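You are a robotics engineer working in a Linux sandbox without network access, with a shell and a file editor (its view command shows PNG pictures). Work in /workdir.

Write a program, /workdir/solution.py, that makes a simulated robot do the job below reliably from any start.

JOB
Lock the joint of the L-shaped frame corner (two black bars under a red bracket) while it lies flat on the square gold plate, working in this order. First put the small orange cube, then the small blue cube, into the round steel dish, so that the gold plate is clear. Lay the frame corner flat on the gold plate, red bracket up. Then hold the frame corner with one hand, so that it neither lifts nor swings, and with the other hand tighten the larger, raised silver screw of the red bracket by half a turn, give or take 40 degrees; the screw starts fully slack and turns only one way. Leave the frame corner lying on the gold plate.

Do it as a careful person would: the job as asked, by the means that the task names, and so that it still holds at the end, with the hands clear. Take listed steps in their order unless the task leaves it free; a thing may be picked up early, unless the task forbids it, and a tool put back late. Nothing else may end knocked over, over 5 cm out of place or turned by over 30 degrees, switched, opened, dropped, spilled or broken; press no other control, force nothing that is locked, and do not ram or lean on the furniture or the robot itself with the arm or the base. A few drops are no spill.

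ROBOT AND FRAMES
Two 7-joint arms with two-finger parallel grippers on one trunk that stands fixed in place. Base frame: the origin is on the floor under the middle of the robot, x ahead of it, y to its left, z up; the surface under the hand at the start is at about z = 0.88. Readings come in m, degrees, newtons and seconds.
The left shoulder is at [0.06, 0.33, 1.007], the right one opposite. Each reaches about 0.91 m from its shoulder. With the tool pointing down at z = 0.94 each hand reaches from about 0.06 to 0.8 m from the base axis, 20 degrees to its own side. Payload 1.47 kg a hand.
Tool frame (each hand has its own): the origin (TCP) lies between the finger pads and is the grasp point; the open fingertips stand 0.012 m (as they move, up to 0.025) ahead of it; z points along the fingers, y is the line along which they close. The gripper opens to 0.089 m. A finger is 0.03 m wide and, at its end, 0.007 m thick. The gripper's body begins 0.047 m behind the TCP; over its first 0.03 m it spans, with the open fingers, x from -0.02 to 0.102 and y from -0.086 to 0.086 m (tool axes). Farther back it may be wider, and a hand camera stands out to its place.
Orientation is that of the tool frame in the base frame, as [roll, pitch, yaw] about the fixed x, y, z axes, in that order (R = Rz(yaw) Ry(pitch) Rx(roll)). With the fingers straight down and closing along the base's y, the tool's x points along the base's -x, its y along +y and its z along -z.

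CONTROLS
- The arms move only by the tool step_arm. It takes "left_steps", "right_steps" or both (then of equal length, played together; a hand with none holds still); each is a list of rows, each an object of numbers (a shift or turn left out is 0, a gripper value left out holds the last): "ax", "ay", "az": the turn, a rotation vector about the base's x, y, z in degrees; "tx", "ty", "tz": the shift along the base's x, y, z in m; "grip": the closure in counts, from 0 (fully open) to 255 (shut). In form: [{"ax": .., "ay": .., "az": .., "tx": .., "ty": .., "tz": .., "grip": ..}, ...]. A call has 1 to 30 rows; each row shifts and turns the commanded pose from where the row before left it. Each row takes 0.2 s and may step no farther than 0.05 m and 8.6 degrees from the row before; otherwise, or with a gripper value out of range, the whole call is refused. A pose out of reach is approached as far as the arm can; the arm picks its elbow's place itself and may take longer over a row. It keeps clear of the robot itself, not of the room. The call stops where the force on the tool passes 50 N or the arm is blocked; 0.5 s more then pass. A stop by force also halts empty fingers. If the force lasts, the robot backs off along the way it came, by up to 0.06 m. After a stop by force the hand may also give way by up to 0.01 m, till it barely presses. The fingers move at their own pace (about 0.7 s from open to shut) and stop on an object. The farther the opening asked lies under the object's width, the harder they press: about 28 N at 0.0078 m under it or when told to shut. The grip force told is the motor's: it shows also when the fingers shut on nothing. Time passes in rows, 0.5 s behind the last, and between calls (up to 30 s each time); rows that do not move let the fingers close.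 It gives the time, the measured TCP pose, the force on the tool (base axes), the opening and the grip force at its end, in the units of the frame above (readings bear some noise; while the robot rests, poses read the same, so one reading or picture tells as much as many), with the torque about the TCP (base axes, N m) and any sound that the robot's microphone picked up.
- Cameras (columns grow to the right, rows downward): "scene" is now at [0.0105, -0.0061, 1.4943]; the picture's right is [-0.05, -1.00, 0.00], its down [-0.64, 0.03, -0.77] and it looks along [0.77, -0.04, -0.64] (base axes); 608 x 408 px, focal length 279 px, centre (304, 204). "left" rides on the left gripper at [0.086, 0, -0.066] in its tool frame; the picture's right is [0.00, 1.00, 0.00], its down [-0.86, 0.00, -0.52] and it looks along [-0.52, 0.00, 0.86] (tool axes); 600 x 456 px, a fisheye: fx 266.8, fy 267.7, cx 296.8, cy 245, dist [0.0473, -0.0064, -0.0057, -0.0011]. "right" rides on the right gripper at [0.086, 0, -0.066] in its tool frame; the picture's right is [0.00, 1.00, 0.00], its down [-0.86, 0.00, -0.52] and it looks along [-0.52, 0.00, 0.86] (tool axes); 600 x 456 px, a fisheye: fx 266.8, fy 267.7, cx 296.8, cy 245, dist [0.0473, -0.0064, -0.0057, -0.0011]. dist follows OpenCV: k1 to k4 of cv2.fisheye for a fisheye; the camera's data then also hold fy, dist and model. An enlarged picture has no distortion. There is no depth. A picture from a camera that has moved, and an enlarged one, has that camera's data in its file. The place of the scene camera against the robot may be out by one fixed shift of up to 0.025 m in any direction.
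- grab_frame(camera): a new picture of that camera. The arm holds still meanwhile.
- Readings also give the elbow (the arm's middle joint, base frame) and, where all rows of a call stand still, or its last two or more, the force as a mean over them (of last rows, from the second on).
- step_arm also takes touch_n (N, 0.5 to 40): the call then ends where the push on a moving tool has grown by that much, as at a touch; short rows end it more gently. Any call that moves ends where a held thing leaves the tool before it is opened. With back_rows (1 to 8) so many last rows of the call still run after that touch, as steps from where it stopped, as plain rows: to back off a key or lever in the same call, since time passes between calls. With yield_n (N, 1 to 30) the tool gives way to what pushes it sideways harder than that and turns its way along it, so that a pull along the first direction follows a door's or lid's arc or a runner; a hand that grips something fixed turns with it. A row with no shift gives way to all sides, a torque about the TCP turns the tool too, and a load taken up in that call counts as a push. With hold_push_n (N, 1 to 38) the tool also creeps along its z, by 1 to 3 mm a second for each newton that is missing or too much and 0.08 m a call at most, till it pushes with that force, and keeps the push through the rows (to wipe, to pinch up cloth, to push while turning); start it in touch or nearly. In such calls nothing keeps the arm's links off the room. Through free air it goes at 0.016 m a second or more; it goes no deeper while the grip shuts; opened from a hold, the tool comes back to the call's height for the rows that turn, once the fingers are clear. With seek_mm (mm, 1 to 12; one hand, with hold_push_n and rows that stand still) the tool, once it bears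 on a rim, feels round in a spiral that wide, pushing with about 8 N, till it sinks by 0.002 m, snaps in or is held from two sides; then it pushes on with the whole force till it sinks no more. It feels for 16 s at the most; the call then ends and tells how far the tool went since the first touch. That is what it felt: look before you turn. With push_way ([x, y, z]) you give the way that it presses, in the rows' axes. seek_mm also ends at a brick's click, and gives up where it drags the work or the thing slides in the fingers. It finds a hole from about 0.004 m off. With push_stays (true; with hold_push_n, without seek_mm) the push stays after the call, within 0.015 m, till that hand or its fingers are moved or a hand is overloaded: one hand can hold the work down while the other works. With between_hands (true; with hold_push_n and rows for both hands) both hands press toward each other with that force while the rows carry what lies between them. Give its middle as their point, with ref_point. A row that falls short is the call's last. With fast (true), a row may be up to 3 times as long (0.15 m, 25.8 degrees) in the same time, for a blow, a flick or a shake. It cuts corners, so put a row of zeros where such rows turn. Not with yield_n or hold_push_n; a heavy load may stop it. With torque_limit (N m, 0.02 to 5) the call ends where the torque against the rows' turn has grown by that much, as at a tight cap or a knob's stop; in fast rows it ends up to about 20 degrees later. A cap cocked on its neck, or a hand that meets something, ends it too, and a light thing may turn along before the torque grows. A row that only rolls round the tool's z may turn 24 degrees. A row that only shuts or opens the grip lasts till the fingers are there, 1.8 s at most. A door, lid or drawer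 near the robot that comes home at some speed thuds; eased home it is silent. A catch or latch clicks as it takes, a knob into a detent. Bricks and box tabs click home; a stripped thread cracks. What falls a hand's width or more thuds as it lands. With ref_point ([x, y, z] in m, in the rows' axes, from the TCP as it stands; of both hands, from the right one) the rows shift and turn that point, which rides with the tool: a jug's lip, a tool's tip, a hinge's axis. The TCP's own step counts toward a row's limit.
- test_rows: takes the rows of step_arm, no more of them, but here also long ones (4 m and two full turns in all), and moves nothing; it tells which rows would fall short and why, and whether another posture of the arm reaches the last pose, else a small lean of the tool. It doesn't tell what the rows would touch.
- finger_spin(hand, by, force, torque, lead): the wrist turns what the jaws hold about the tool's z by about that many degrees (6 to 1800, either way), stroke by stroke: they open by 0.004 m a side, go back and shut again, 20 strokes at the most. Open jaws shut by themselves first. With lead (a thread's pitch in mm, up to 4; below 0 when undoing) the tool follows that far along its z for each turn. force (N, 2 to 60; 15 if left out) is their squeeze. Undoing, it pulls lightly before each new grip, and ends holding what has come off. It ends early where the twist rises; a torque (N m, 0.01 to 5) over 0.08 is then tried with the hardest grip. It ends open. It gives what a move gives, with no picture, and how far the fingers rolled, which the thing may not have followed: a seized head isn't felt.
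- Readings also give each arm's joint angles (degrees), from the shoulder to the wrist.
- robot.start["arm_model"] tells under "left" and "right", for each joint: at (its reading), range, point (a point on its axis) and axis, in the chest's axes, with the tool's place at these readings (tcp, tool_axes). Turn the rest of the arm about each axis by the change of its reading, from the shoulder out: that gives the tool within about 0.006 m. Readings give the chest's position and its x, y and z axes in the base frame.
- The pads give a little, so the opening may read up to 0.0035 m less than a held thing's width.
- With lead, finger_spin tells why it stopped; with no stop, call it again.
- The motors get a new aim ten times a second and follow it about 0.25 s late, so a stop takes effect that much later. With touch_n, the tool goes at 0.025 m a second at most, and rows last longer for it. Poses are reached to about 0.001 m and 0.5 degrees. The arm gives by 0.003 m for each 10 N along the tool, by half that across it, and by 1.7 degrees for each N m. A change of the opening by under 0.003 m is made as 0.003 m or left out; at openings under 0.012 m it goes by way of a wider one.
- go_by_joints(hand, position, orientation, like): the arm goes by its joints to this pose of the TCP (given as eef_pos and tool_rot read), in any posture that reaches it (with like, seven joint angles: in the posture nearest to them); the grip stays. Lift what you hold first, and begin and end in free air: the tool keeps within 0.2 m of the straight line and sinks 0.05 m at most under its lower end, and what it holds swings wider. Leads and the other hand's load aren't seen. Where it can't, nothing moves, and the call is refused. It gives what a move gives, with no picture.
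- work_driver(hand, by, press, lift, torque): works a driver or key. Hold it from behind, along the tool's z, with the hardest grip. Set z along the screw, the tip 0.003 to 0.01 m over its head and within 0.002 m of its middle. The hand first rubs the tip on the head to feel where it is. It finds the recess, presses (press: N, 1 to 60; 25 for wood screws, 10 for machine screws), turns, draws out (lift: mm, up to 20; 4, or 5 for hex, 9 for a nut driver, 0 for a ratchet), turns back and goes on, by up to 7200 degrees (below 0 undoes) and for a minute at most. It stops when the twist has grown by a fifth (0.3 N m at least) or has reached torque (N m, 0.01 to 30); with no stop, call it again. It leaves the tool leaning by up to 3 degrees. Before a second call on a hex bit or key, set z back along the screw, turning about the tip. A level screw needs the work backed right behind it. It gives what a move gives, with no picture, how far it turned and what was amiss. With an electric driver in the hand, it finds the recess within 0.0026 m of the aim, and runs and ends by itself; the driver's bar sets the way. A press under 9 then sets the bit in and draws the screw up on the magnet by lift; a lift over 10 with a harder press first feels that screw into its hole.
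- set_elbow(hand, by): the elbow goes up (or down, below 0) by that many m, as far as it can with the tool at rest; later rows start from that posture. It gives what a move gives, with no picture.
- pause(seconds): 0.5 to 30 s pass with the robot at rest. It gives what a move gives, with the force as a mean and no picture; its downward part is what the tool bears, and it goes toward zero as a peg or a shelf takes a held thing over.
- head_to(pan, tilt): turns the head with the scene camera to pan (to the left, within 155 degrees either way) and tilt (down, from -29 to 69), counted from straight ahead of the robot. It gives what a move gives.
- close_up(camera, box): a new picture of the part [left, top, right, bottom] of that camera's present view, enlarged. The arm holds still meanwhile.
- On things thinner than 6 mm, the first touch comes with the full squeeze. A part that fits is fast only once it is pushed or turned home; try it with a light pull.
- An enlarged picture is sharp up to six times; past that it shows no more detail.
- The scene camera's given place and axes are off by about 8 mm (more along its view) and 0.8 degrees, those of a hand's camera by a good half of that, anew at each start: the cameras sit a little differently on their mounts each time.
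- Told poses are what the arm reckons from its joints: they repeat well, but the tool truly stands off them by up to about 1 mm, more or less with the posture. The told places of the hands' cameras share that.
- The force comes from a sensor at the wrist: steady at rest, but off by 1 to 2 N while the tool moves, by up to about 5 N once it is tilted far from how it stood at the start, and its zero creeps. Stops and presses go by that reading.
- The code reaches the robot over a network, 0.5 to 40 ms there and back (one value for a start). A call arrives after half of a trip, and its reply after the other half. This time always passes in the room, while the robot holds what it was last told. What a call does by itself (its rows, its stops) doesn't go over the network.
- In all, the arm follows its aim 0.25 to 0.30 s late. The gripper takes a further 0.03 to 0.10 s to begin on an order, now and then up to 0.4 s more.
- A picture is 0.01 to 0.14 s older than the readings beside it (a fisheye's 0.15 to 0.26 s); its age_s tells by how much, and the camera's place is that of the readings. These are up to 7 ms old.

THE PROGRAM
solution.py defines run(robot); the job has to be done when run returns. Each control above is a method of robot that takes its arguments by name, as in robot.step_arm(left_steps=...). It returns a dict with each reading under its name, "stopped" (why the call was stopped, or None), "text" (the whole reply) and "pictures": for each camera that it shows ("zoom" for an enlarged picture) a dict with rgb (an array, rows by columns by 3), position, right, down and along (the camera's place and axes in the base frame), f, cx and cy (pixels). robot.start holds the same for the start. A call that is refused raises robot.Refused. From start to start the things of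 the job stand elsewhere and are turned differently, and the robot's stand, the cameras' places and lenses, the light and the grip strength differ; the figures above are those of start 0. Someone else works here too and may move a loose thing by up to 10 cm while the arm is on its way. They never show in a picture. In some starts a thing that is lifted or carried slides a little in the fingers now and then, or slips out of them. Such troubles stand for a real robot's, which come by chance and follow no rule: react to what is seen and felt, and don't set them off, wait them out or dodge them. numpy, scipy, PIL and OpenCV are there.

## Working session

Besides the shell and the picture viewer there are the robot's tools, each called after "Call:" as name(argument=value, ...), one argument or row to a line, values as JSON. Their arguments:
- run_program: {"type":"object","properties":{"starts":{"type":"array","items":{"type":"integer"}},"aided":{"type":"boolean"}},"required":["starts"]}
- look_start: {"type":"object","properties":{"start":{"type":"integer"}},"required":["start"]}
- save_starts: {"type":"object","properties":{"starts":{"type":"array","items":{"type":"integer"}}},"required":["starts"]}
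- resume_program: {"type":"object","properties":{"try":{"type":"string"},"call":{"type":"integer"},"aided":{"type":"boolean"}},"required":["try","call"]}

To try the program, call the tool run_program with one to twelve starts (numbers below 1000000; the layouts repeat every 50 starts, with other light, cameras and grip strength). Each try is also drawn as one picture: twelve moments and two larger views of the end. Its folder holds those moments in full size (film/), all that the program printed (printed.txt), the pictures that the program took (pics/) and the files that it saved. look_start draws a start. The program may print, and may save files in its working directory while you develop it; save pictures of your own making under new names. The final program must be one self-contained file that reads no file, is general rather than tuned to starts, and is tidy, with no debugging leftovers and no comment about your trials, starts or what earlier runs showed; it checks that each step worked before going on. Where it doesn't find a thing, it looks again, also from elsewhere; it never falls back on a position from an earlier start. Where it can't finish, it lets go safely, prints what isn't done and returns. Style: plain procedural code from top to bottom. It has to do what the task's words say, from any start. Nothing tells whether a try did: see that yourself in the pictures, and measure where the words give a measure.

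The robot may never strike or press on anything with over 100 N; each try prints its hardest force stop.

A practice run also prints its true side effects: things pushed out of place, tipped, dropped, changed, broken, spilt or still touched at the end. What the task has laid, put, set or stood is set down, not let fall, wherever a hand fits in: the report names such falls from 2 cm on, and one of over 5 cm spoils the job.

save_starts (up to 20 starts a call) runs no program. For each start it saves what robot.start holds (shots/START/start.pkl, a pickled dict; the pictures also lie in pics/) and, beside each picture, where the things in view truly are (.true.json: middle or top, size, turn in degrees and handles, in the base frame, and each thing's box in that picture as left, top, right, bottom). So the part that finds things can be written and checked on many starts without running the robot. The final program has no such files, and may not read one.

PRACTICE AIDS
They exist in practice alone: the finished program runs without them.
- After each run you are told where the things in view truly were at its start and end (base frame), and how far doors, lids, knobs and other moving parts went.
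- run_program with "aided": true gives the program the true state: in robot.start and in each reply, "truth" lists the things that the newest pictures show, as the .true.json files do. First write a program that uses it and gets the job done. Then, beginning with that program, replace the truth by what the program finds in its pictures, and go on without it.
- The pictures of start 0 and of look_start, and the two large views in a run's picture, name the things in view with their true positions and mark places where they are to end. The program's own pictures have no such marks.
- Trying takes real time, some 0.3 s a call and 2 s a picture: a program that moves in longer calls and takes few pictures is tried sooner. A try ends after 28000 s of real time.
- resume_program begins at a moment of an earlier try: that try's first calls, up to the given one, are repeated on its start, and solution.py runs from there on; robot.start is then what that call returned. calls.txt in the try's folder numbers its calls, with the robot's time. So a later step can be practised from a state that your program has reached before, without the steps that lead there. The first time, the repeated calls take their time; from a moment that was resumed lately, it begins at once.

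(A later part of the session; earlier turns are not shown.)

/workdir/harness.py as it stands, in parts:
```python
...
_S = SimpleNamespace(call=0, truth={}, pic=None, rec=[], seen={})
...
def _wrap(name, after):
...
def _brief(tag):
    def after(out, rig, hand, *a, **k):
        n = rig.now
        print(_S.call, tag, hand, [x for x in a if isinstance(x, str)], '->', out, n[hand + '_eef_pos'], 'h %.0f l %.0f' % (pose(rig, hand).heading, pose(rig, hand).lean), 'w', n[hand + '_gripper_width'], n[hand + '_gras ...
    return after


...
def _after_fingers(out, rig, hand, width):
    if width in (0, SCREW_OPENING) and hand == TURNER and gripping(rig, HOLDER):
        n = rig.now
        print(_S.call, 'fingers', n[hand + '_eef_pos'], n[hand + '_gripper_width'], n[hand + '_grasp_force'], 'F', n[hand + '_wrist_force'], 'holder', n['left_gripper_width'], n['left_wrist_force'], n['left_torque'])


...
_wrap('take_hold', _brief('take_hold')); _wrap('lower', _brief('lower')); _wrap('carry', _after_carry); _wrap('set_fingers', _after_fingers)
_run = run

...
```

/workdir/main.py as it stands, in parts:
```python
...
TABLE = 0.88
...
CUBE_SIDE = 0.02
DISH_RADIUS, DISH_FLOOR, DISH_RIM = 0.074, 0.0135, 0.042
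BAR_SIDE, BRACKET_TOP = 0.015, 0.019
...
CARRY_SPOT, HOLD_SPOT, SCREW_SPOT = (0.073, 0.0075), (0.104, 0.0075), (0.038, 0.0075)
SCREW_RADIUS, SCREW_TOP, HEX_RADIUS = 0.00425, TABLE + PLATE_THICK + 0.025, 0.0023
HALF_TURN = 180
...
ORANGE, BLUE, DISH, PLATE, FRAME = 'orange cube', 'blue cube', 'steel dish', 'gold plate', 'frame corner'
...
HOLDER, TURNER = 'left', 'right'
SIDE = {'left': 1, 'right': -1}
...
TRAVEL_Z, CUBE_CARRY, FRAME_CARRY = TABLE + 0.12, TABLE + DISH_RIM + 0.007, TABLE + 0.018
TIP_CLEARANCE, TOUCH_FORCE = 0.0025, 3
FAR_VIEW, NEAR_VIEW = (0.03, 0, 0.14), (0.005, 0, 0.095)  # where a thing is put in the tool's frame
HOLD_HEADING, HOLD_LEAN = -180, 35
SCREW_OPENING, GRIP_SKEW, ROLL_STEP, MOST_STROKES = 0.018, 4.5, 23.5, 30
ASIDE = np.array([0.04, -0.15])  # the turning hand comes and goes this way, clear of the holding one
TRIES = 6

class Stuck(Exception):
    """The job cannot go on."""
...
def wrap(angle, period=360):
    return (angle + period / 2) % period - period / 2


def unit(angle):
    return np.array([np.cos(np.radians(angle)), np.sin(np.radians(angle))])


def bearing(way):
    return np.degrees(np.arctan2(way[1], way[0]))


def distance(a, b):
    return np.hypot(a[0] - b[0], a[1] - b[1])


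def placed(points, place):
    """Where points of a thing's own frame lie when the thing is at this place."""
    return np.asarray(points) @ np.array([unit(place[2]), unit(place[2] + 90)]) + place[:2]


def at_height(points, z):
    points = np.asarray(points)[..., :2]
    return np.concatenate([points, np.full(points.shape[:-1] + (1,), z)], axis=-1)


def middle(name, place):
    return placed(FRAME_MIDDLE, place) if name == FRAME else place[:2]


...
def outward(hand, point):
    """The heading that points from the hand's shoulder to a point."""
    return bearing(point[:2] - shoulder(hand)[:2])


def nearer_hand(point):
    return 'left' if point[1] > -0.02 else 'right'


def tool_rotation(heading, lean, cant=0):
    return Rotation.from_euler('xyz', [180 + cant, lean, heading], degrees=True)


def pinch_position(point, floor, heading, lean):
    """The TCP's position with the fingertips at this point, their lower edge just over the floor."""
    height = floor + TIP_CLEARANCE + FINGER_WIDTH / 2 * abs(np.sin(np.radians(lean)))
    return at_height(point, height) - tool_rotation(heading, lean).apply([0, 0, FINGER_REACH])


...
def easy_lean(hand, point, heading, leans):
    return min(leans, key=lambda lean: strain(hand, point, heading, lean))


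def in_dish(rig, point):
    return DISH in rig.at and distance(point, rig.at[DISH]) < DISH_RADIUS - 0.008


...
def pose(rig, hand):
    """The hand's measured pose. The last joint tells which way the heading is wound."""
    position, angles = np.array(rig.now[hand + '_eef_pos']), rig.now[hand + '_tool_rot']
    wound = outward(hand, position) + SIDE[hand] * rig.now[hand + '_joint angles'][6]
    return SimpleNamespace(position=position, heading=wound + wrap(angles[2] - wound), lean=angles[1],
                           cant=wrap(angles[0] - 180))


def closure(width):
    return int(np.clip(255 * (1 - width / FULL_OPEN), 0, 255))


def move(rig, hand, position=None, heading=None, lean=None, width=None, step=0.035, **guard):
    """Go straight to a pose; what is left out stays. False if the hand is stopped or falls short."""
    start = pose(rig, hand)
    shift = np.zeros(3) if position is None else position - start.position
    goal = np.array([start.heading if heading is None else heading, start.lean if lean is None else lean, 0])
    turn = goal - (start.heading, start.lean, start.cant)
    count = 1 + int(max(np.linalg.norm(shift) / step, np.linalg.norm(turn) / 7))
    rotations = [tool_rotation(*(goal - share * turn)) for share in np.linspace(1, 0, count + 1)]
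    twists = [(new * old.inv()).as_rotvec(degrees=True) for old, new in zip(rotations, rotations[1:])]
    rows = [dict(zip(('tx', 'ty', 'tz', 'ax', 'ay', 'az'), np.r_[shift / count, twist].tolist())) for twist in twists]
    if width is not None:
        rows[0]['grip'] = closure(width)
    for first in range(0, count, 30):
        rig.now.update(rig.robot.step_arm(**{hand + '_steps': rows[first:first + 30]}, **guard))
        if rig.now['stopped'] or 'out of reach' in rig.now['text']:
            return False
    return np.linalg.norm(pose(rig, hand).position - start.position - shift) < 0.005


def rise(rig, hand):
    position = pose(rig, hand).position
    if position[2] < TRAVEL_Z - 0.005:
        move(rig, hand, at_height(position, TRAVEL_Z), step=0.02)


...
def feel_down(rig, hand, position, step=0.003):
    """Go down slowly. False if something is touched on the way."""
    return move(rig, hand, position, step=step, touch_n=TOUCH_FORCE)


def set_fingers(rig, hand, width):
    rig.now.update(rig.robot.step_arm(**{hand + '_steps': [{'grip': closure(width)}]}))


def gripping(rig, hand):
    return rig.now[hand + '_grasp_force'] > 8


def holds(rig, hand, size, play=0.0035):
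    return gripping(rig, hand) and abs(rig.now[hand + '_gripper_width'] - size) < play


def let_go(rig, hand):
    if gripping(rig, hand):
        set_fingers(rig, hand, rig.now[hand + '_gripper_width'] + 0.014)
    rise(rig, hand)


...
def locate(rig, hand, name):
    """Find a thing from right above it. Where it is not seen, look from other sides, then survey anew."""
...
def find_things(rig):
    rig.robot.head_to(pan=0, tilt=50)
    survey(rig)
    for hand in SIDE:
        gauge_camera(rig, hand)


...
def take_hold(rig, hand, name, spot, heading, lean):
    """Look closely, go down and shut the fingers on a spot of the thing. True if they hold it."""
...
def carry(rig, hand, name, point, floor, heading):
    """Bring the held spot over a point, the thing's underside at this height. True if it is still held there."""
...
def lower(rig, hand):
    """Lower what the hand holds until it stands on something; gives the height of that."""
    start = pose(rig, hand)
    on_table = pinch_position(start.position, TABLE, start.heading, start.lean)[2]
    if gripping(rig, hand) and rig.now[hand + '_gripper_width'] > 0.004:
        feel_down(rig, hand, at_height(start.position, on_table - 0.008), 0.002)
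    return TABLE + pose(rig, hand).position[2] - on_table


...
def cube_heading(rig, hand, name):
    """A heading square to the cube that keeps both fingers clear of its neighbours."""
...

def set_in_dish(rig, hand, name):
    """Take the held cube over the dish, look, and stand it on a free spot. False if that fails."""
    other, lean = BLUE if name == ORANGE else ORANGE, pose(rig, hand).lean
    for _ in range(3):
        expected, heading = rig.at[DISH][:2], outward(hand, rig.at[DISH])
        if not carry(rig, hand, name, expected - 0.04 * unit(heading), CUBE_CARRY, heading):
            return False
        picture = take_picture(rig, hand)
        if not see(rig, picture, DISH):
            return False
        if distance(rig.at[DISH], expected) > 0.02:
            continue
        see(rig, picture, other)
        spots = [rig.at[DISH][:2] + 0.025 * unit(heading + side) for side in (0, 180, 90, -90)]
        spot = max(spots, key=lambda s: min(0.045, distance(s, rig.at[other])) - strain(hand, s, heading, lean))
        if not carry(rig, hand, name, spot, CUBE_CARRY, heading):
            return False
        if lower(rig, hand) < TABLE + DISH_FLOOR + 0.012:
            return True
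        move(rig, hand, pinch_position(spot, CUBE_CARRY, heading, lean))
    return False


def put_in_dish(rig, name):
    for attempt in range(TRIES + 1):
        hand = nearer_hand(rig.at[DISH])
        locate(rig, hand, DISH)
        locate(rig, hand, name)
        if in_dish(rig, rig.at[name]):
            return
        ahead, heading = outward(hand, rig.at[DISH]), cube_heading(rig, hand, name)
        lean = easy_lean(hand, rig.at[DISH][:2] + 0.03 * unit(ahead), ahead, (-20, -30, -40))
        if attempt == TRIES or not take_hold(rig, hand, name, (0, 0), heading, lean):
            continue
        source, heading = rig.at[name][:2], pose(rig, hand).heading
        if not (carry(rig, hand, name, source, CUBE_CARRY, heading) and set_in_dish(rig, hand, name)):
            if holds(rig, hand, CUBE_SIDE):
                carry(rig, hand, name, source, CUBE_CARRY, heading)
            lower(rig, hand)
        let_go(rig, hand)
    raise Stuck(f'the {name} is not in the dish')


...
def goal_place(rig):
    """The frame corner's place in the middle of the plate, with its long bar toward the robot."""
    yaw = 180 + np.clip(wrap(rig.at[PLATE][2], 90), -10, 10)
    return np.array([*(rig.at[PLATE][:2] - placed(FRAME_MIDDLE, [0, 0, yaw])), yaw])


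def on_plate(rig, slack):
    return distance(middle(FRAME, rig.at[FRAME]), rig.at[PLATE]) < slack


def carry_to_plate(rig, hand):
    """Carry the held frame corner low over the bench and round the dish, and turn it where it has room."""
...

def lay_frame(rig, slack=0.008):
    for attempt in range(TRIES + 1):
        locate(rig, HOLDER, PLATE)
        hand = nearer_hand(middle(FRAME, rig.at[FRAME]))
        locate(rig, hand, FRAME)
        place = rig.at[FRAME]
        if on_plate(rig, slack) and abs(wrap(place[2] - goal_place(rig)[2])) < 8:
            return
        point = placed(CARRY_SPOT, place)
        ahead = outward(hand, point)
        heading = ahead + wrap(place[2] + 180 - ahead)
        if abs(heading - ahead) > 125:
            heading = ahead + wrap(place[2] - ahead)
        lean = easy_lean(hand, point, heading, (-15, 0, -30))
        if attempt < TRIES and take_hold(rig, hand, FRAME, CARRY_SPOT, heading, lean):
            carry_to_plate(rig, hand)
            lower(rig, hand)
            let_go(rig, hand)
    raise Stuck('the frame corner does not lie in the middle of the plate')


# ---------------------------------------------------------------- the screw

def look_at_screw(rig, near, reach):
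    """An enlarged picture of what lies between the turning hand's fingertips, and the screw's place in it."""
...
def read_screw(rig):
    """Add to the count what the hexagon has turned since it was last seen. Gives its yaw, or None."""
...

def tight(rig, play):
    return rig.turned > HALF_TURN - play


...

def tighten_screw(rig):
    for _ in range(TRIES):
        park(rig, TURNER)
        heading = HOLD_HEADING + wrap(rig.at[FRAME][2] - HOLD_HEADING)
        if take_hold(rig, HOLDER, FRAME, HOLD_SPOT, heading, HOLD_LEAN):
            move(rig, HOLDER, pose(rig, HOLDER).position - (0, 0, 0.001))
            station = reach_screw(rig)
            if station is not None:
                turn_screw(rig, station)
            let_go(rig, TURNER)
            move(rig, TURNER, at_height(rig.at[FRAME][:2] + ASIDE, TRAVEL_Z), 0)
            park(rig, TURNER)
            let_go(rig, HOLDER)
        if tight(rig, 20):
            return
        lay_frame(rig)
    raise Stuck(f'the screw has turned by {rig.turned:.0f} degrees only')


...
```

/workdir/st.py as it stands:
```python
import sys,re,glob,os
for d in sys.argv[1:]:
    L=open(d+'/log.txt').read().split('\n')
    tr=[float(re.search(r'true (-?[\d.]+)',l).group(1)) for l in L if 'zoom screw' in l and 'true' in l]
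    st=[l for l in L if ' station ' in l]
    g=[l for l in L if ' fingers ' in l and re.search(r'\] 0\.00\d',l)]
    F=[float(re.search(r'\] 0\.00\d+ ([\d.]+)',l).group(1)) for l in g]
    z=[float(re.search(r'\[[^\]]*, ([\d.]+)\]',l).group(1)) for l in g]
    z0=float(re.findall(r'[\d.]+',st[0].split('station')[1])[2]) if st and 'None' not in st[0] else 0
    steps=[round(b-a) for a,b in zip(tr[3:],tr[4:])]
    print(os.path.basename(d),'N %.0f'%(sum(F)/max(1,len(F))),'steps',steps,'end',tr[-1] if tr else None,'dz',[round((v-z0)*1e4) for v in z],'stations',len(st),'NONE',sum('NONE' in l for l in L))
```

```bash
cd /workdir && cp main.py main_v1.py && python3 - <<'EOF'
s=open('main.py').read()
def rep(a,b):
    global s
    assert s.count(a)==1,(s.count(a),a)
    s=s.replace(a,b)

rep("""SCREW_OPENING, GRIP_SKEW, ROLL_STEP, MOST_STROKES = 0.018, 4.5, 23.5, 30
""","""SCREW_OPENING, GRIP_SKEW, ROLL_STEP, PRESS_FORCE = 0.018, 4.5, 23.5, 34
LEAST_GAIN, MOST_STROKES = 8, 30
""")

rep("""def move(rig, hand, position=None""","""def play(rig, hand, rows, **options):
    rig.now.update(rig.robot.step_arm(**{hand + '_steps': rows}, **options))


def move(rig, hand, position=None""")
rep("""        rig.now.update(rig.robot.step_arm(**{hand + '_steps': rows[first:first + 30]}, **guard))
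""","""        play(rig, hand, rows[first:first + 30], **guard)
""")
rep("""    rig.now.update(rig.robot.step_arm(**{hand + '_steps': [{'grip': closure(width)}]}))


def gripping(rig, hand):
    return rig.now[hand + '_grasp_force'] > 8


def holds(rig, hand, size, play=0.0035):
    return gripping(rig, hand) and abs(rig.now[hand + '_gripper_width'] - size) < play


def let_go(rig, hand):
    if gripping(rig, hand):
        set_fingers(rig, hand, rig.now[hand + '_gripper_width'] + 0.014)
    rise(rig, hand)
""","""    play(rig, hand, [{'grip': closure(width)}])


def opening(rig, hand):
    return rig.now[hand + '_gripper_width']


def holds(rig, hand, size, margin=0.0035):
    return rig.now[hand + '_grasp_force'] > 8 and abs(opening(rig, hand) - size) < margin


def may_hold(rig, hand):
    \"\"\"Whether something may be between the fingers, however loosely.\"\"\"
    return 0.004 < opening(rig, hand) < WIDEST_HOLD


def let_go(rig, hand):
    if opening(rig, hand) < WIDEST_HOLD:
        set_fingers(rig, hand, opening(rig, hand) + 0.014)
    rise(rig, hand)
""")
rep("""TIP_CLEARANCE, TOUCH_FORCE = 0.0025, 3
""","""TIP_CLEARANCE, TOUCH_FORCE, WIDEST_HOLD = 0.0025, 3, 0.036
""")
rep("""    if gripping(rig, hand) and rig.now[hand + '_gripper_width'] > 0.004:
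""","""    if may_hold(rig, hand):
""")
rep("""def set_in_dish(rig, hand, name):""","""def draw_off_dish(rig, hand, name):
    \"\"\"Reach in under the dish's rim for a cube that lies by its wall, and draw it out into the open.\"\"\"
    point = rig.at[name][:2]
    inward, ahead = bearing(rig.at[DISH][:2] - point), outward(hand, point)
    heading, lean = ahead + np.clip(wrap(inward - ahead), -120, 120), -25
    position = pinch_position(point, TABLE, heading, lean)
    if not move(rig, hand, position - tool_rotation(heading, lean).apply([0, 0, 0.1]), heading, lean, 0.05):
        return
    if feel_down(rig, hand, position):
        set_fingers(rig, hand, 0)
    move(rig, hand, pose(rig, hand).position + at_height(-0.045 * unit(inward), 0.002), step=0.005, touch_n=10)
    let_go(rig, hand)


def set_in_dish(rig, hand, name):""")
rep("""        if in_dish(rig, rig.at[name]):
            return
        ahead, heading = outward(hand, rig.at[DISH]), cube_heading(rig, hand, name)
        lean = easy_lean(hand, rig.at[DISH][:2] + 0.03 * unit(ahead), ahead, (-20, -30, -40))
        if attempt == TRIES or not take_hold(rig, hand, name, (0, 0), heading, lean):
            continue
        source, heading = rig.at[name][:2], pose(rig, hand).heading
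        if not (carry(rig, hand, name, source, CUBE_CARRY, heading) and set_in_dish(rig, hand, name)):
            if holds(rig, hand, CUBE_SIDE):
                carry(rig, hand, name, source, CUBE_CARRY, heading)
            lower(rig, hand)
        let_go(rig, hand)
    raise Stuck(f'the {name} is not in the dish')
""","""        if in_dish(rig, rig.at[name]):
            return
        if attempt == TRIES:
            raise Stuck(f'the {name} is not in the dish')
        if distance(rig.at[name], rig.at[DISH]) < DISH_RADIUS + 0.035:
            draw_off_dish(rig, hand, name)
        else:
            carry_to_dish(rig, hand, name)
""")
rep("""def put_in_dish(rig, name):""","""def carry_to_dish(rig, hand, name):
    \"\"\"Pick the cube up and stand it in the dish; failing that, set it down where it came from.\"\"\"
    ahead = outward(hand, rig.at[DISH])
    lean = easy_lean(hand, rig.at[DISH][:2] + 0.03 * unit(ahead), ahead, (-20, -30, -40))
    if not take_hold(rig, hand, name, (0, 0), cube_heading(rig, hand, name), lean):
        return
    source, heading = rig.at[name][:2], pose(rig, hand).heading
    if not (carry(rig, hand, name, source, CUBE_CARRY, heading) and set_in_dish(rig, hand, name)):
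        if may_hold(rig, hand):
            carry(rig, hand, name, source, CUBE_CARRY, heading)
        lower(rig, hand)
    let_go(rig, hand)


def put_in_dish(rig, name):""")

a=s.index("def tight(rig, play):"); b=s.index("def tighten_screw(rig):")
s=s[:a]+'''def tight(rig, margin):
    return rig.turned > HALF_TURN - margin


def roll(rig, **push):
    """Roll the turning hand clockwise by less than the hexagon's 60 degrees, so that the count is sure."""
    rows = [{'az': -ROLL_STEP}] * (1 if tight(rig, 30) else 2)
    play(rig, TURNER, rows, **push)
    rig.swept = ROLL_STEP * len(rows)


def pinch_stroke(rig, station, yaw):
    """Turn the head between the fingers, beginning with them nearly parallel to the hexagon's sides."""
    heading = ROLL_STEP + wrap(yaw - GRIP_SKEW - ROLL_STEP, 60)
    if not move(rig, TURNER, (pose(rig, TURNER).position + station) / 2, heading, 0):
        return False
    set_fingers(rig, TURNER, 0)
    ready = holds(rig, TURNER, 2 * SCREW_RADIUS, 0.0015) and holds(rig, HOLDER, BAR_SIDE)
    if ready:
        roll(rig)
    set_fingers(rig, TURNER, SCREW_OPENING)
    return ready


def press_stroke(rig, station):
    """Turn the head under the shut fingertips, which can bear on it harder than they can pinch it."""
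    above = station + (0, 0, 0.008)
    if not (move(rig, TURNER, above) and move(rig, TURNER, above, ROLL_STEP, 0, width=0)):
        return False
    play(rig, TURNER, [{}] * 12, hold_push_n=PRESS_FORCE, yield_n=1)
    ready = 0.002 < pose(rig, TURNER).position[2] - station[2] < 0.007 and holds(rig, HOLDER, BAR_SIDE)
    if ready:
        roll(rig, hold_push_n=PRESS_FORCE)
    play(rig, TURNER, [{'tz': 0.01}] * 4)
    return move(rig, TURNER, above, width=SCREW_OPENING) and ready


def turn_screw(rig, station):
    """Turn stroke by stroke and read off what each has gained. Once the smooth head slips in the pinch, press."""
    slips, before = False, -np.inf
    for _ in range(MOST_STROKES):
        yaw = read_screw(rig)
        if yaw is None or tight(rig, 10):
            return
        slips, before = slips or rig.turned - before < LEAST_GAIN, rig.turned
        if not (press_stroke(rig, station) if slips else pinch_stroke(rig, station, yaw)):
            return


'''+s[b:]
open('main.py','w').write(s)
h=open('harness.py').read()
h=h.replace("and gripping(rig, HOLDER)","and may_hold(rig, HOLDER)")
h=h.replace("_run = run","_wrap('draw_off_dish', _brief('!! draw_off')); _wrap('press_stroke', lambda out, rig, st: print(_S.call, 'press', out, rig.now['right_eef_pos']))\n_run = run")
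open('harness.py','w').write(h)
EOF
grep -n gripping main.py harness.py; cat main.py harness.py > solution.py; python3 -c "import solution"; grep -n "carry\|take_hold" runs/030_start8/log.txt | cut -c1-200 | head
```

```text
21:49 take_hold left ['orange cube'] -> True [0.4135, 0.0221, 0.9123] h -0 l -20 w 0.0199 27.6 F [0.2, 0.1, -0.1] T [-0.01, 0.03, 0.01] elb 1.30
23:51 !! carry left ['orange cube'] -> False [0.488, 0.0693, 0.9601] h -18 l -20 w 0.0 23.3 F [0.0, 0.2, 0.0] T [-0.02, 0.01, 0.0] elb 1.30
28:65 take_hold left ['orange cube'] -> False [0.4913, 0.0766, 0.9997] h -87 l -20 w 0.046 0.1 F [0.1, -0.3, -0.4] T [0.02, 0.02, 0.01] elb 1.30
32:77 take_hold left ['orange cube'] -> False [0.4912, 0.076, 1.0001] h -86 l -20 w 0.0451 0.1 F [-0.1, -0.4, -0.1] T [0.04, 0.01, 0.01] elb 1.30
36:89 take_hold left ['orange cube'] -> False [0.49, 0.0763, 1.0002] h -87 l -20 w 0.0451 0.0 F [0.2, -0.6, -0.2] T [0.06, 0.06, 0.0] elb 1.30
40:101 take_hold left ['orange cube'] -> False [0.4903, 0.0766, 0.9998] h -87 l -20 w 0.0456 0.0 F [0.2, -0.1, -0.1] T [0.0, 0.04, 0.0] elb 1.30
44:113 take_hold left ['orange cube'] -> False [0.4903, 0.0765, 0.9999] h -86 l -20 w 0.0449 0.1 F [0.0, -0.2, -0.1] T [0.02, 0.02, 0.01] elb 1.30
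```

Call:
run_program(
  starts=[8,13,19,9],
  aided=true,
)

```text
start 8: the program ran to its end; ended at 292 s after 191 calls; force stops 0; side effects: none; picture: runs/037_start8/film.png
truly, at the start (base frame, m): orange test cube middle [0.42, 0.02, 0.891], turned -90.0 degrees; steel parts dish middle [0.572, 0.07, 0.901], turned 169.0 degrees; blue test cube middle [0.38, 0.08, 0.891], turned -90.0 degrees; frame corner middle [0.294, -0.251, 0.889], turned 105.0 degrees; gold build plate top [0.4, 0.05, 0.881], turned -90.0 degrees; frame corner screw middle [0.33, -0.264, 0.902], turned to 0.0 degrees (shut 0.0, open 1440.0); gold build plate middle [0.4, 0.05, 0.881], turned -90.0 degrees; spares case latch middle [0.556, -0.28, 0.965], slid to 0.0 (shut 0.0, open 0.026); spares case lid middle [0.616, -0.323, 0.977], turned to -0.0 degrees (shut 0.0, open 96.0); spares case middle [0.614, -0.321, 0.924], turned -125.0 degrees
truly, at the end (base frame, m): orange test cube middle [0.597, 0.058, 0.904], turned -117.0 degrees; steel parts dish middle [0.572, 0.07, 0.901], turned 169.0 degrees; blue test cube middle [0.551, 0.082, 0.904], turned -117.0 degrees; frame corner middle [0.404, 0.053, 0.891], turned 180.0 degrees; gold build plate top [0.4, 0.05, 0.881], turned -90.0 degrees; frame corner screw middle [0.426, 0.084, 0.903], turned to 186.2 degrees (shut 0.0, open 1440.0); spares case latch middle [0.556, -0.28, 0.965], slid to 0.0 (shut 0.0, open 0.026); glass wash jar middle [0.54, 0.47, 0.925], turned -90.0 degrees; spares case lid middle [0.616, -0.323, 0.977], turned to -0.0 degrees (shut 0.0, open 96.0); spares case middle [0.614, -0.321, 0.924], turned -125.0 degrees; wire brush middle [0.54, 0.69, 0.9], turned -87.0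 degrees
truly, parts that move: frame corner screw turns from 0 (shut) to 1440 (open) degrees: 0 at the start, 0 to 186.2 on the way, 186.2 at the end; spares case latch slides from 0 (shut) to 26 (open) mm: 0 at the start, 0 to 0 on the way, 0 at the end; spares case lid turns from 0 (shut) to 96 (open) degrees: -0 at the start, -0 to -0 on the way, -0 at the end; filament dryer dial turns from 0 (shut) to 180 (open) degrees: 0 at the start, 0 to 0 on the way, 0 at the end
Done: the screw is tightened by 186 degrees.

start 13: the program ran to its end; ended at 357 s after 223 calls; force stops 0; side effects: none; picture: runs/037_start13/film.png
truly, at the start (base frame, m): orange test cube middle [0.52, -0.03, 0.891], turned -90.0 degrees; steel parts dish middle [0.659, -0.069, 0.901], turned 102.0 degrees; blue test cube middle [0.48, 0.03, 0.891], turned -90.0 degrees; frame corner middle [0.373, -0.086, 0.889], turned -83.0 degrees; gold build plate top [0.5, 0.0, 0.881], turned -90.0 degrees; frame corner screw middle [0.339, -0.068, 0.902], turned to 0.0 degrees (shut 0.0, open 1440.0); gold build plate middle [0.5, 0.0, 0.881], turned -90.0 degrees; spares case latch middle [0.656, -0.33, 0.965], slid to 0.0 (shut 0.0, open 0.026)
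truly, at the end (base frame, m): orange test cube middle [0.683, -0.059, 0.904], turned -157.0 degrees; steel parts dish middle [0.659, -0.069, 0.901], turned 102.0 degrees; blue test cube middle [0.638, -0.079, 0.904], turned -66.0 degrees; frame corner middle [0.502, -0.002, 0.891], turned -180.0 degrees; gold build plate top [0.5, 0.0, 0.881], turned -90.0 degrees; frame corner screw middle [0.524, 0.03, 0.903], turned to 185.1 degrees (shut 0.0, open 1440.0); spares case latch middle [0.656, -0.33, 0.965], slid to 0.0 (shut 0.0, open 0.026); glass wash jar middle [0.64, 0.42, 0.925], turned -90.0 degrees
truly, parts that move: frame corner screw turns from 0 (shut) to 1440 (open) degrees: 0 at the start, 0 to 185.1 on the way, 185.1 at the end; spares case latch slides from 0 (shut) to 26 (open) mm: 0 at the start, 0 to 0 on the way, 0 at the end; spares case lid turns from 0 (shut) to 96 (open) degrees: -0 at the start, -0 to -0 on the way, -0 at the end; filament dryer dial turns from 0 (shut) to 180 (open) degrees: 0 at the start, 0 to 0 on the way, 0 at the end
Done: the screw is tightened by 187 degrees.

start 19: the program ran to its end; ended at 309 s after 192 calls; force stops 0; side effects: none; picture: runs/037_start19/film.png
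truly, at the start (base frame, m): orange test cube middle [0.47, -0.03, 0.891], turned -90.0 degrees; steel parts dish middle [0.66, -0.031, 0.901], turned -31.0 degrees; blue test cube middle [0.43, 0.03, 0.891], turned -90.0 degrees; frame corner middle [0.355, -0.122, 0.889], turned -18.0 degrees; gold build plate top [0.45, 0.0, 0.881], turned -90.0 degrees; frame corner screw middle [0.324, -0.145, 0.902], turned to -0.0 degrees (shut 0.0, open 1440.0); spares case latch middle [0.606, -0.33, 0.965], slid to 0.0 (shut 0.0, open 0.026); gold build plate middle [0.45, 0.0, 0.881], turned -90.0 degrees; spares case lid middle [0.666, -0.373, 0.977], turned to -0.0 degrees (shut 0.0, open 96.0); spares case middle [0.664, -0.371, 0.924], turned -125.0 degrees
truly, at the end (base frame, m): orange test cube middle [0.685, -0.02, 0.904], turned -154.0 degrees; steel parts dish middle [0.66, -0.031, 0.901], turned -31.0 degrees; blue test cube middle [0.638, -0.042, 0.904], turned -64.0 degrees; frame corner middle [0.453, -0.006, 0.891], turned -178.0 degrees; gold build plate top [0.45, -0.001, 0.881], turned -90.0 degrees; frame corner screw middle [0.474, 0.026, 0.903], turned to 180.3 degrees (shut 0.0, open 1440.0); spares case latch middle [0.606, -0.33, 0.965], slid to 0.0 (shut 0.0, open 0.026); glass wash jar middle [0.59, 0.42, 0.925], turned -90.0 degrees; spares case lid middle [0.666, -0.373, 0.977], turned to -0.0 degrees (shut 0.0, open 96.0); wire brush middle [0.59, 0.64, 0.9], turned -87.0 degrees
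truly, parts that move: frame corner screw turns from 0 (shut) to 1440 (open) degrees: -0 at the start, -0 to 180.3 on the way, 180.3 at the end; spares case latch slides from 0 (shut) to 26 (open) mm: 0 at the start, 0 to 0 on the way, 0 at the end; spares case lid turns from 0 (shut) to 96 (open) degrees: -0 at the start, -0 to -0 on the way, -0 at the end; filament dryer dial turns from 0 (shut) to 180 (open) degrees: 0 at the start, 0 to 0 on the way, 0 at the end
Done: the screw is tightened by 180 degrees.

start 9: the program ran to its end; ended at 465 s after 283 calls; force stops 0; side effects: none; picture: runs/037_start9/film.png
truly, at the start (base frame, m): orange test cube middle [0.47, -0.03, 0.891], turned -90.0 degrees; steel parts dish middle [0.647, 0.021, 0.901], turned -64.0 degrees; blue test cube middle [0.43, 0.03, 0.891], turned -90.0 degrees; frame corner middle [0.36, -0.262, 0.889], turned 124.0 degrees; gold build plate top [0.45, 0.0, 0.881], turned -90.0 degrees; frame corner screw middle [0.398, -0.263, 0.902], turned to 0.0 degrees (shut 0.0, open 1440.0); gold build plate middle [0.45, 0.0, 0.881], turned -90.0 degrees; spares case latch middle [0.606, -0.33, 0.965], slid to 0.0 (shut 0.0, open 0.026); spares case lid middle [0.666, -0.373, 0.977], turned to -0.0 degrees (shut 0.0, open 96.0)
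truly, at the end (base frame, m): orange test cube middle [0.672, 0.009, 0.904], turned -118.0 degrees; steel parts dish middle [0.647, 0.021, 0.901], turned -64.0 degrees; blue test cube middle [0.627, 0.033, 0.904], turned -118.0 degrees; frame corner middle [0.452, 0.001, 0.891], turned -180.0 degrees; gold build plate top [0.45, 0.001, 0.881], turned -90.0 degrees; frame corner screw middle [0.474, 0.033, 0.903], turned to 178.6 degrees (shut 0.0, open 1440.0); spares case latch middle [0.606, -0.33, 0.965], slid to 0.0 (shut 0.0, open 0.026); glass wash jar middle [0.59, 0.42, 0.925], turned -90.0 degrees; spares case lid middle [0.666, -0.373, 0.977], turned to -0.0 degrees (shut 0.0, open 96.0); wire brush middle [0.59, 0.64, 0.9], turned -87.0 degrees
truly, parts that move: frame corner screw turns from 0 (shut) to 1440 (open) degrees: 0 at the start, 0 to 178.6 on the way, 178.6 at the end; spares case latch slides from 0 (shut) to 26 (open) mm: 0 at the start, 0 to 0 on the way, 0 at the end; spares case lid turns from 0 (shut) to 96 (open) degrees: -0 at the start, -0 to -0 on the way, -0 at the end; filament dryer dial turns from 0 (shut) to 180 (open) degrees: 0 at the start, 0 to 0 on the way, 0 at the end
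121 !! STOP stopped in row 5 (right hand): the held thing left the tool; the commanded pose is now the measured one
140 !! STOP stopped in row 1 (right hand): the held thing left the tool; the commanded pose is now the measured one
158 !! STOP stopped in row 3 (right hand): the held thing left the tool; the commanded pose is now the measured one
Done: the screw is tightened by 179 degrees.
```

```bash
cd /workdir && python3 st.py runs/037_start*; grep -n "!!\|take_hold\|lower\|frame corner OK" runs/037_start9/log.txt | cut -c1-190; cat > exp4.py <<'EOF'

def _run(robot):
    rig = SimpleNamespace(robot=robot, now=dict(robot.start), at={}, mount={}, hexagon=None, swept=0, turned=0)
    rig.now.update(robot.pause(seconds=0.5))
    for h in SIDE: let_go(rig,h)
    find_things(rig)
    put_in_dish(rig, ORANGE)
    print('Done')
EOF
cat main.py harness.py exp4.py > solution.py
```

```text
037_start13 N 21 steps [1, 46, 46, 46, 46] end 185.1 dz [0] stations 1 NONE 0
037_start19 N 28 steps [45, 45, 45, 46] end 180.3 dz [-6, 1, 1, 0] stations 1 NONE 1
037_start8 N 28 steps [47, 46, 47, 47] end 186.2 dz [2, -1, -2, -3] stations 1 NONE 1
037_start9 N 23 steps [8, 8, 46, 46, 47, 23] end 178.6 dz [1, 1] stations 1 NONE 1
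5:  005_scene frame corner OK  m 0.74 c 0.74 [ 0.3405 -0.2502] 124.2 err [-19.5  11.8] yaw 0.2
21:51 take_hold left ['orange cube'] -> False [0.462, -0.0286, 0.9994] h 0 l -20 w 0.014 0.0 F [-0.1, 0.3, -0.3] T [-0.05, -0.03, -0.03] elb 1.30
26:66 take_hold left ['orange cube'] -> True [0.4623, 0.0224, 0.9127] h -1 l -20 w 0.02 23.3 F [0.0, 0.5, 0.1] T [-0.05, -0.02, -0.03] elb 1.30
29:72 lower left [] -> 0.8942797973937976 [0.6644, 0.0128, 0.9259] h -28 l -20 w 0.02 22.9 F [-0.5, 0.2, 0.2] T [-0.03, -0.07, -0.02] elb 1.24
35:92 take_hold left ['blue cube'] -> True [0.422, 0.0314, 0.913] h 1 l -20 w 0.02 22.9 F [-0.1, 0.4, 0.3] T [-0.04, -0.01, -0.03] elb 1.30
38:98 lower left [] -> 0.8937264715879878 [0.6199, 0.0368, 0.9253] h -28 l -20 w 0.02 22.5 F [-0.2, 0.5, 0.7] T [-0.05, -0.01, -0.02] elb 1.26
42:  113_right frame corner OK  m 0.67 c 0.99 [ 0.3602 -0.2622] 123.9 err [ 0.2 -0.2] yaw -0.1
43:  116_right frame corner OK  m 0.61 c 0.97 [ 0.3603 -0.2624] 124.0 err [ 0.3 -0.4] yaw -0.0
44:119 take_hold right ['frame corner'] -> True [0.3752, -0.2287, 0.9099] h -56 l -15 w 0.0148 23.1 F [-0.1, 0.3, 0.0] T [-0.05, -0.01, -0.02] elb 1.29
45:121 !! STOP stopped in row 5 (right hand): the held thing left the tool; the commanded pose is now the measured one
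46:121 !! carry right ['frame corner'] -> False [0.395, -0.1401, 0.9288] h -56 l -15 w 0.0 16.8 F [0.1, 0.2, -0.1] T [-0.02, -0.01, -0.02] elb 1.30
47:121 lower right [] -> 0.8978004180799857 [0.395, -0.1401, 0.9288] h -56 l -15 w 0.0 16.8 F [0.1, 0.2, -0.1] T [-0.02, -0.01, -0.02] elb 1.30
49:  131_right frame corner OK  m 0.70 c 0.99 [ 0.3744 -0.212 ] 122.8 err [0.4 0. ] yaw 0.8
50:  134_right frame corner OK  m 0.61 c 0.96 [ 0.3738 -0.2127] 123.1 err [-0.2 -0.7] yaw 1.1
51:137 take_hold right ['frame corner'] -> True [0.3897, -0.1794, 0.9105] h -57 l -15 w 0.0148 23.0 F [-0.5, 0.1, 0.7] T [0.08, 0.0, 0.02] elb 1.30
52:139 !! carry right ['frame corner'] -> False [0.4053, -0.1074, 0.9291] h -57 l -15 w 0.0084 3.1 F [-0.1, -0.1, 0.0] T [0.04, -0.01, 0.02] elb 1.30
53:140 !! STOP stopped in row 1 (right hand): the held thing left the tool; the commanded pose is now the measured one
54:140 lower right [] -> 0.897886605753091 [0.4052, -0.1073, 0.9289] h -57 l -15 w 0.0 16.0 F [-0.1, -0.1, 0.0] T [0.02, -0.01, 0.02] elb 1.30
56:  150_right frame corner OK  m 0.65 c 0.99 [ 0.3896 -0.1454] 118.1 err [0.6 0.6] yaw 0.1
57:  153_right frame corner OK  m 0.61 c 0.97 [ 0.3896 -0.1459] 118.6 err [0.6 0.1] yaw 0.6
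58:156 take_hold right ['frame corner'] -> True [0.408, -0.1134, 0.9094] h -62 l -15 w 0.0153 22.6 F [-0.5, 0.3, 0.1] T [0.01, -0.04, -0.01] elb 1.30
59:158 !! STOP stopped in row 3 (right hand): the held thing left the tool; the commanded pose is now the measured one
60:158 !! carry right ['frame corner'] -> False [0.4176, -0.0627, 0.9299] h -62 l -15 w 0.0 18.9 F [-0.4, 0.1, 0.3] T [0.0, -0.05, 0.01] elb 1.30
61:158 lower right [] -> 0.898859241711343 [0.4176, -0.0627, 0.9299] h -62 l -15 w 0.0 18.9 F [-0.4, 0.1, 0.3] T [0.0, -0.05, 0.01] elb 1.30
63:  168_right frame corner OK  m 0.68 c 0.99 [ 0.3872 -0.1249] 115.6 err [0.2 0.1] yaw 0.6 TILT 1
64:  171_right frame corner OK  m 0.61 c 0.97 [ 0.3871 -0.1256] 115.4 err [ 0.1 -0.6] yaw 0.4 TILT 1
65:174 take_hold right ['frame corner'] -> True [0.4071, -0.0937, 0.9104] h -65 l -15 w 0.0153 22.5 F [0.0, 0.1, 0.1] T [0.0, -0.03, -0.02] elb 1.30
66:181 lower right [] -> 0.8872143172215495 [0.4324, 0.0318, 0.9182] h 0 l -15 w 0.0148 22.4 F [-0.1, 0.4, 0.0] T [-0.01, -0.06, -0.01] elb 1.29
68:  190_left frame corner OK  m 0.63 c 0.93 [0.4526 0.0014] 180.7 err [0.6 0.4] yaw 0.7
69:  193_left frame corner OK  m 0.72 c 0.96 [0.4527 0.0015] 180.5 err [0.7 0.5] yaw 0.5
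70:196 take_hold left ['frame corner'] -> True [0.3936, 0.032, 0.9129] h -180 l 35 w 0.0153 23.0 F [-0.7, 0.6, -0.3] T [-0.08, -0.14, -0.06] elb 1.29
92:  270_left frame corner OK  m 0.63 c 0.93 [0.4526 0.002 ] 180.6 err [0.6 1. ] yaw 0.6
98:282 lower right [] -> 1.1227477955834981 [0.2798, -0.4004, 1.1508] h -0 l -0 w 0.0883 0.1 F [-0.2, 0.4, -0.2] T [-0.06, -0.01, 0.0] elb 1.23
99:282 lower left [] -> 1.0262477955834979 [0.6013, 0.0472, 1.0543] h -28 l 0 w 0.0888 0.1 F [-0.7, 0.8, -0.5] T [-0.13, -0.11, -0.01] elb 1.23
```

View /workdir/runs/037_start9/film.png

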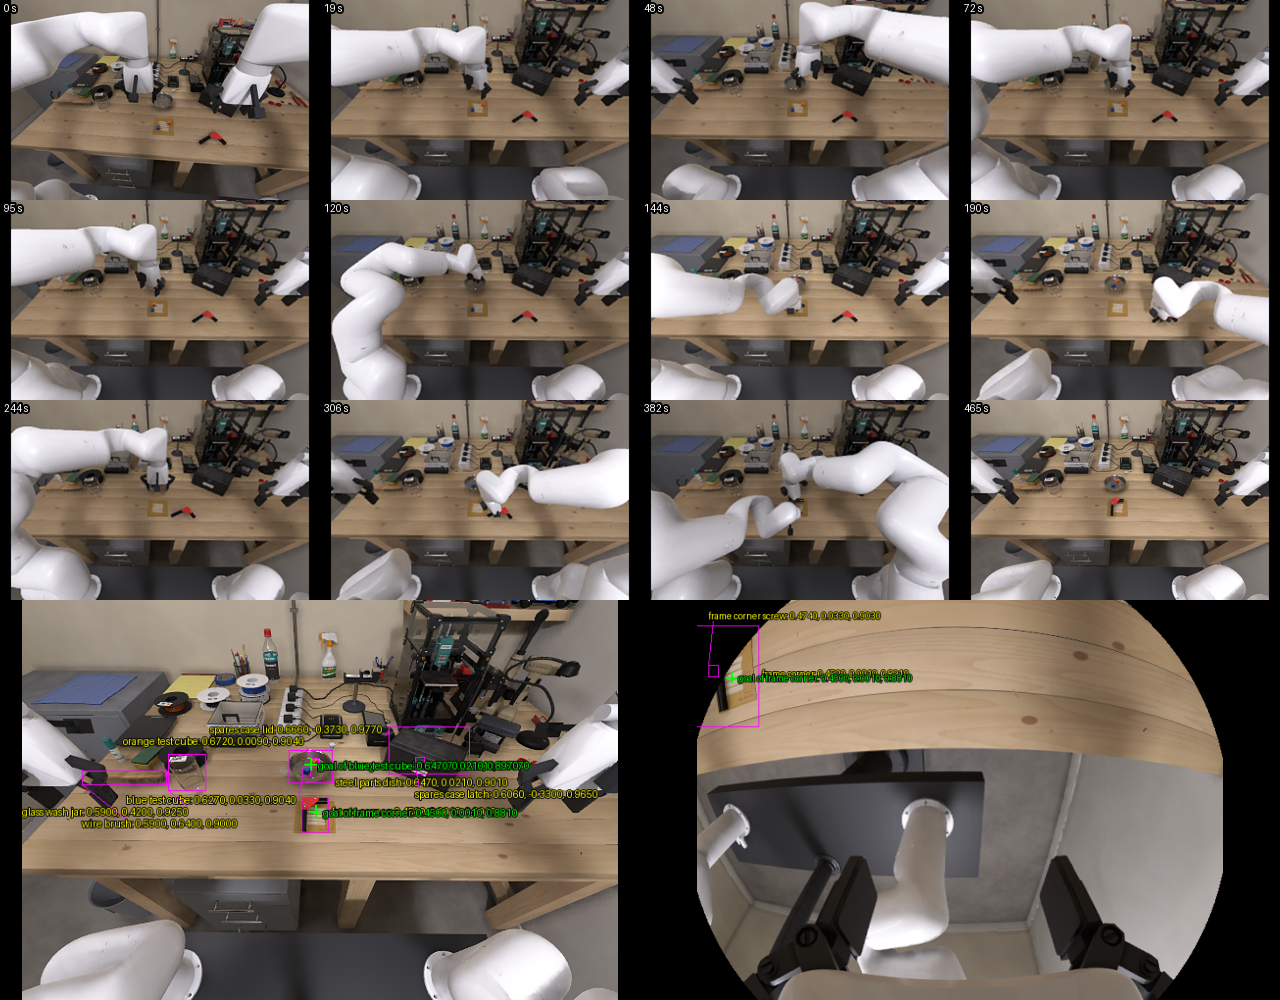

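Call:
resume_program(
  try="030_start8",
  call=51,
  aided=true,
)

```text
start 8: the program ran to its end; ended at 203 s after 78 calls; force stops 0; side effects: none; picture: runs/038_start8/film.png
truly, at the start (base frame, m): orange test cube middle [0.42, 0.02, 0.891], turned -90.0 degrees; steel parts dish middle [0.572, 0.07, 0.901], turned 169.0 degrees; blue test cube middle [0.38, 0.08, 0.891], turned -90.0 degrees; frame corner middle [0.294, -0.251, 0.889], turned 105.0 degrees; gold build plate top [0.4, 0.05, 0.881], turned -90.0 degrees; frame corner screw middle [0.33, -0.264, 0.902], turned to 0.0 degrees (shut 0.0, open 1440.0); gold build plate middle [0.4, 0.05, 0.881], turned -90.0 degrees; spares case latch middle [0.556, -0.28, 0.965], slid to 0.0 (shut 0.0, open 0.026); spares case lid middle [0.616, -0.323, 0.977], turned to -0.0 degrees (shut 0.0, open 96.0); spares case middle [0.614, -0.321, 0.924], turned -125.0 degrees
truly, at the end (base frame, m): orange test cube middle [0.595, 0.059, 0.904], turned -27.0 degrees; steel parts dish middle [0.572, 0.07, 0.901], turned 169.0 degrees; blue test cube middle [0.38, 0.08, 0.891], turned -90.0 degrees; frame corner middle [0.294, -0.251, 0.889], turned 105.0 degrees; gold build plate top [0.4, 0.05, 0.881], turned -90.0 degrees; frame corner screw middle [0.33, -0.264, 0.902], turned to 0.0 degrees (shut 0.0, open 1440.0); gold build plate middle [0.4, 0.05, 0.881], turned -90.0 degrees; white test cube middle [0.738, -0.01, 0.89], turned -65.0 degrees; filament dryer cord middle [0.809, 0.141, 0.891]; filament dryer plug middle [0.862, 0.17, 0.925], turned 0.0 degrees; filament dryer dial middle [0.754, 0.33, 0.923], turned to 0.0 degrees (shut 0.0, open 180.0); battery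 charger middle [0.864, -0.01, 0.901], turned -90.0 degrees; spares case latch middle [0.556, -0.28, 0.965], slid to 0.0 (shut 0.0, open 0.026); power bank middle [0.782, -0.202, 0.904], turned -90.0 degrees; braided cable middle [0.784, -0.217, 0.931]; spares case lid middle [0.616, -0.323, 0.977], turned to -0.0 degrees (shut 0.0, open 96.0)
truly, parts that move: frame corner screw turns from 0 (shut) to 1440 (open) degrees: 0 at the start, 0 to 0 on the way, 0 at the end; spares case latch slides from 0 (shut) to 26 (open) mm: 0 at the start, 0 to 0 on the way, 0 at the end; spares case lid turns from 0 (shut) to 96 (open) degrees: -0 at the start, -0 to -0 on the way, -0 at the end; filament dryer dial turns from 0 (shut) to 180 (open) degrees: 0 at the start, 0 to 0 on the way, 0 at the end
52 !! draw_off left ['orange cube'] -> None [0.4368, 0.0639, 1.0004] h 2 l -25 w 0.034 0.0 F [0.2, 0.3, -0.2] T [-0.04, 0.03, -0.0
Done
```

```bash
cd /workdir && python3 - <<'EOF'
s=open('main.py').read()
def rep(a,b):
    global s
    assert s.count(a)==1,(s.count(a),a)
    s=s.replace(a,b)
rep("TRIES = 6","TRIES = 10")
rep("""        spots = [rig.at[DISH][:2] + 0.025 * unit(heading + side) for side in (0, 180, 90, -90)]
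""","""        spots = [rig.at[DISH][:2] + out * unit(heading + side) for out in (0.025, 0.034) for side in (0, 180, 90, -90)]
""")
a=s.index("def lay_frame("); b=s.index("# ---------------------------------------------------------------- the screw")
s=s[:a]+'''def lay_frame(rig, slack=0.008):
    for attempt in range(TRIES + 1):
        locate(rig, HOLDER, PLATE)
        hand = nearer_hand(middle(FRAME, rig.at[FRAME]))
        locate(rig, hand, FRAME)
        place = rig.at[FRAME]
        if on_plate(rig, slack) and abs(wrap(place[2] - goal_place(rig)[2])) < 8:
            return
        if attempt == TRIES:
            raise Stuck('the frame corner does not lie in the middle of the plate')
        point = placed(CARRY_SPOT, place)
        ahead = outward(hand, point)
        heading = ahead + wrap(place[2] + 180 - ahead)
        if abs(heading - ahead) > 125:
            heading = ahead + wrap(place[2] - ahead)
        # Each attempt prefers another lean, in case something stands in the hand's way.
        lean = easy_lean(hand, point, heading, np.roll((-15, -30, 0), -attempt))
        if take_hold(rig, hand, FRAME, CARRY_SPOT, heading, lean):
            carry_to_plate(rig, hand)
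            lower(rig, hand)
            let_go(rig, hand)


'''+s[b:]
open('main.py','w').write(s)
EOF
cat main.py harness.py > solution.py; python3 -c "import solution"
```

```text
(no output)
```

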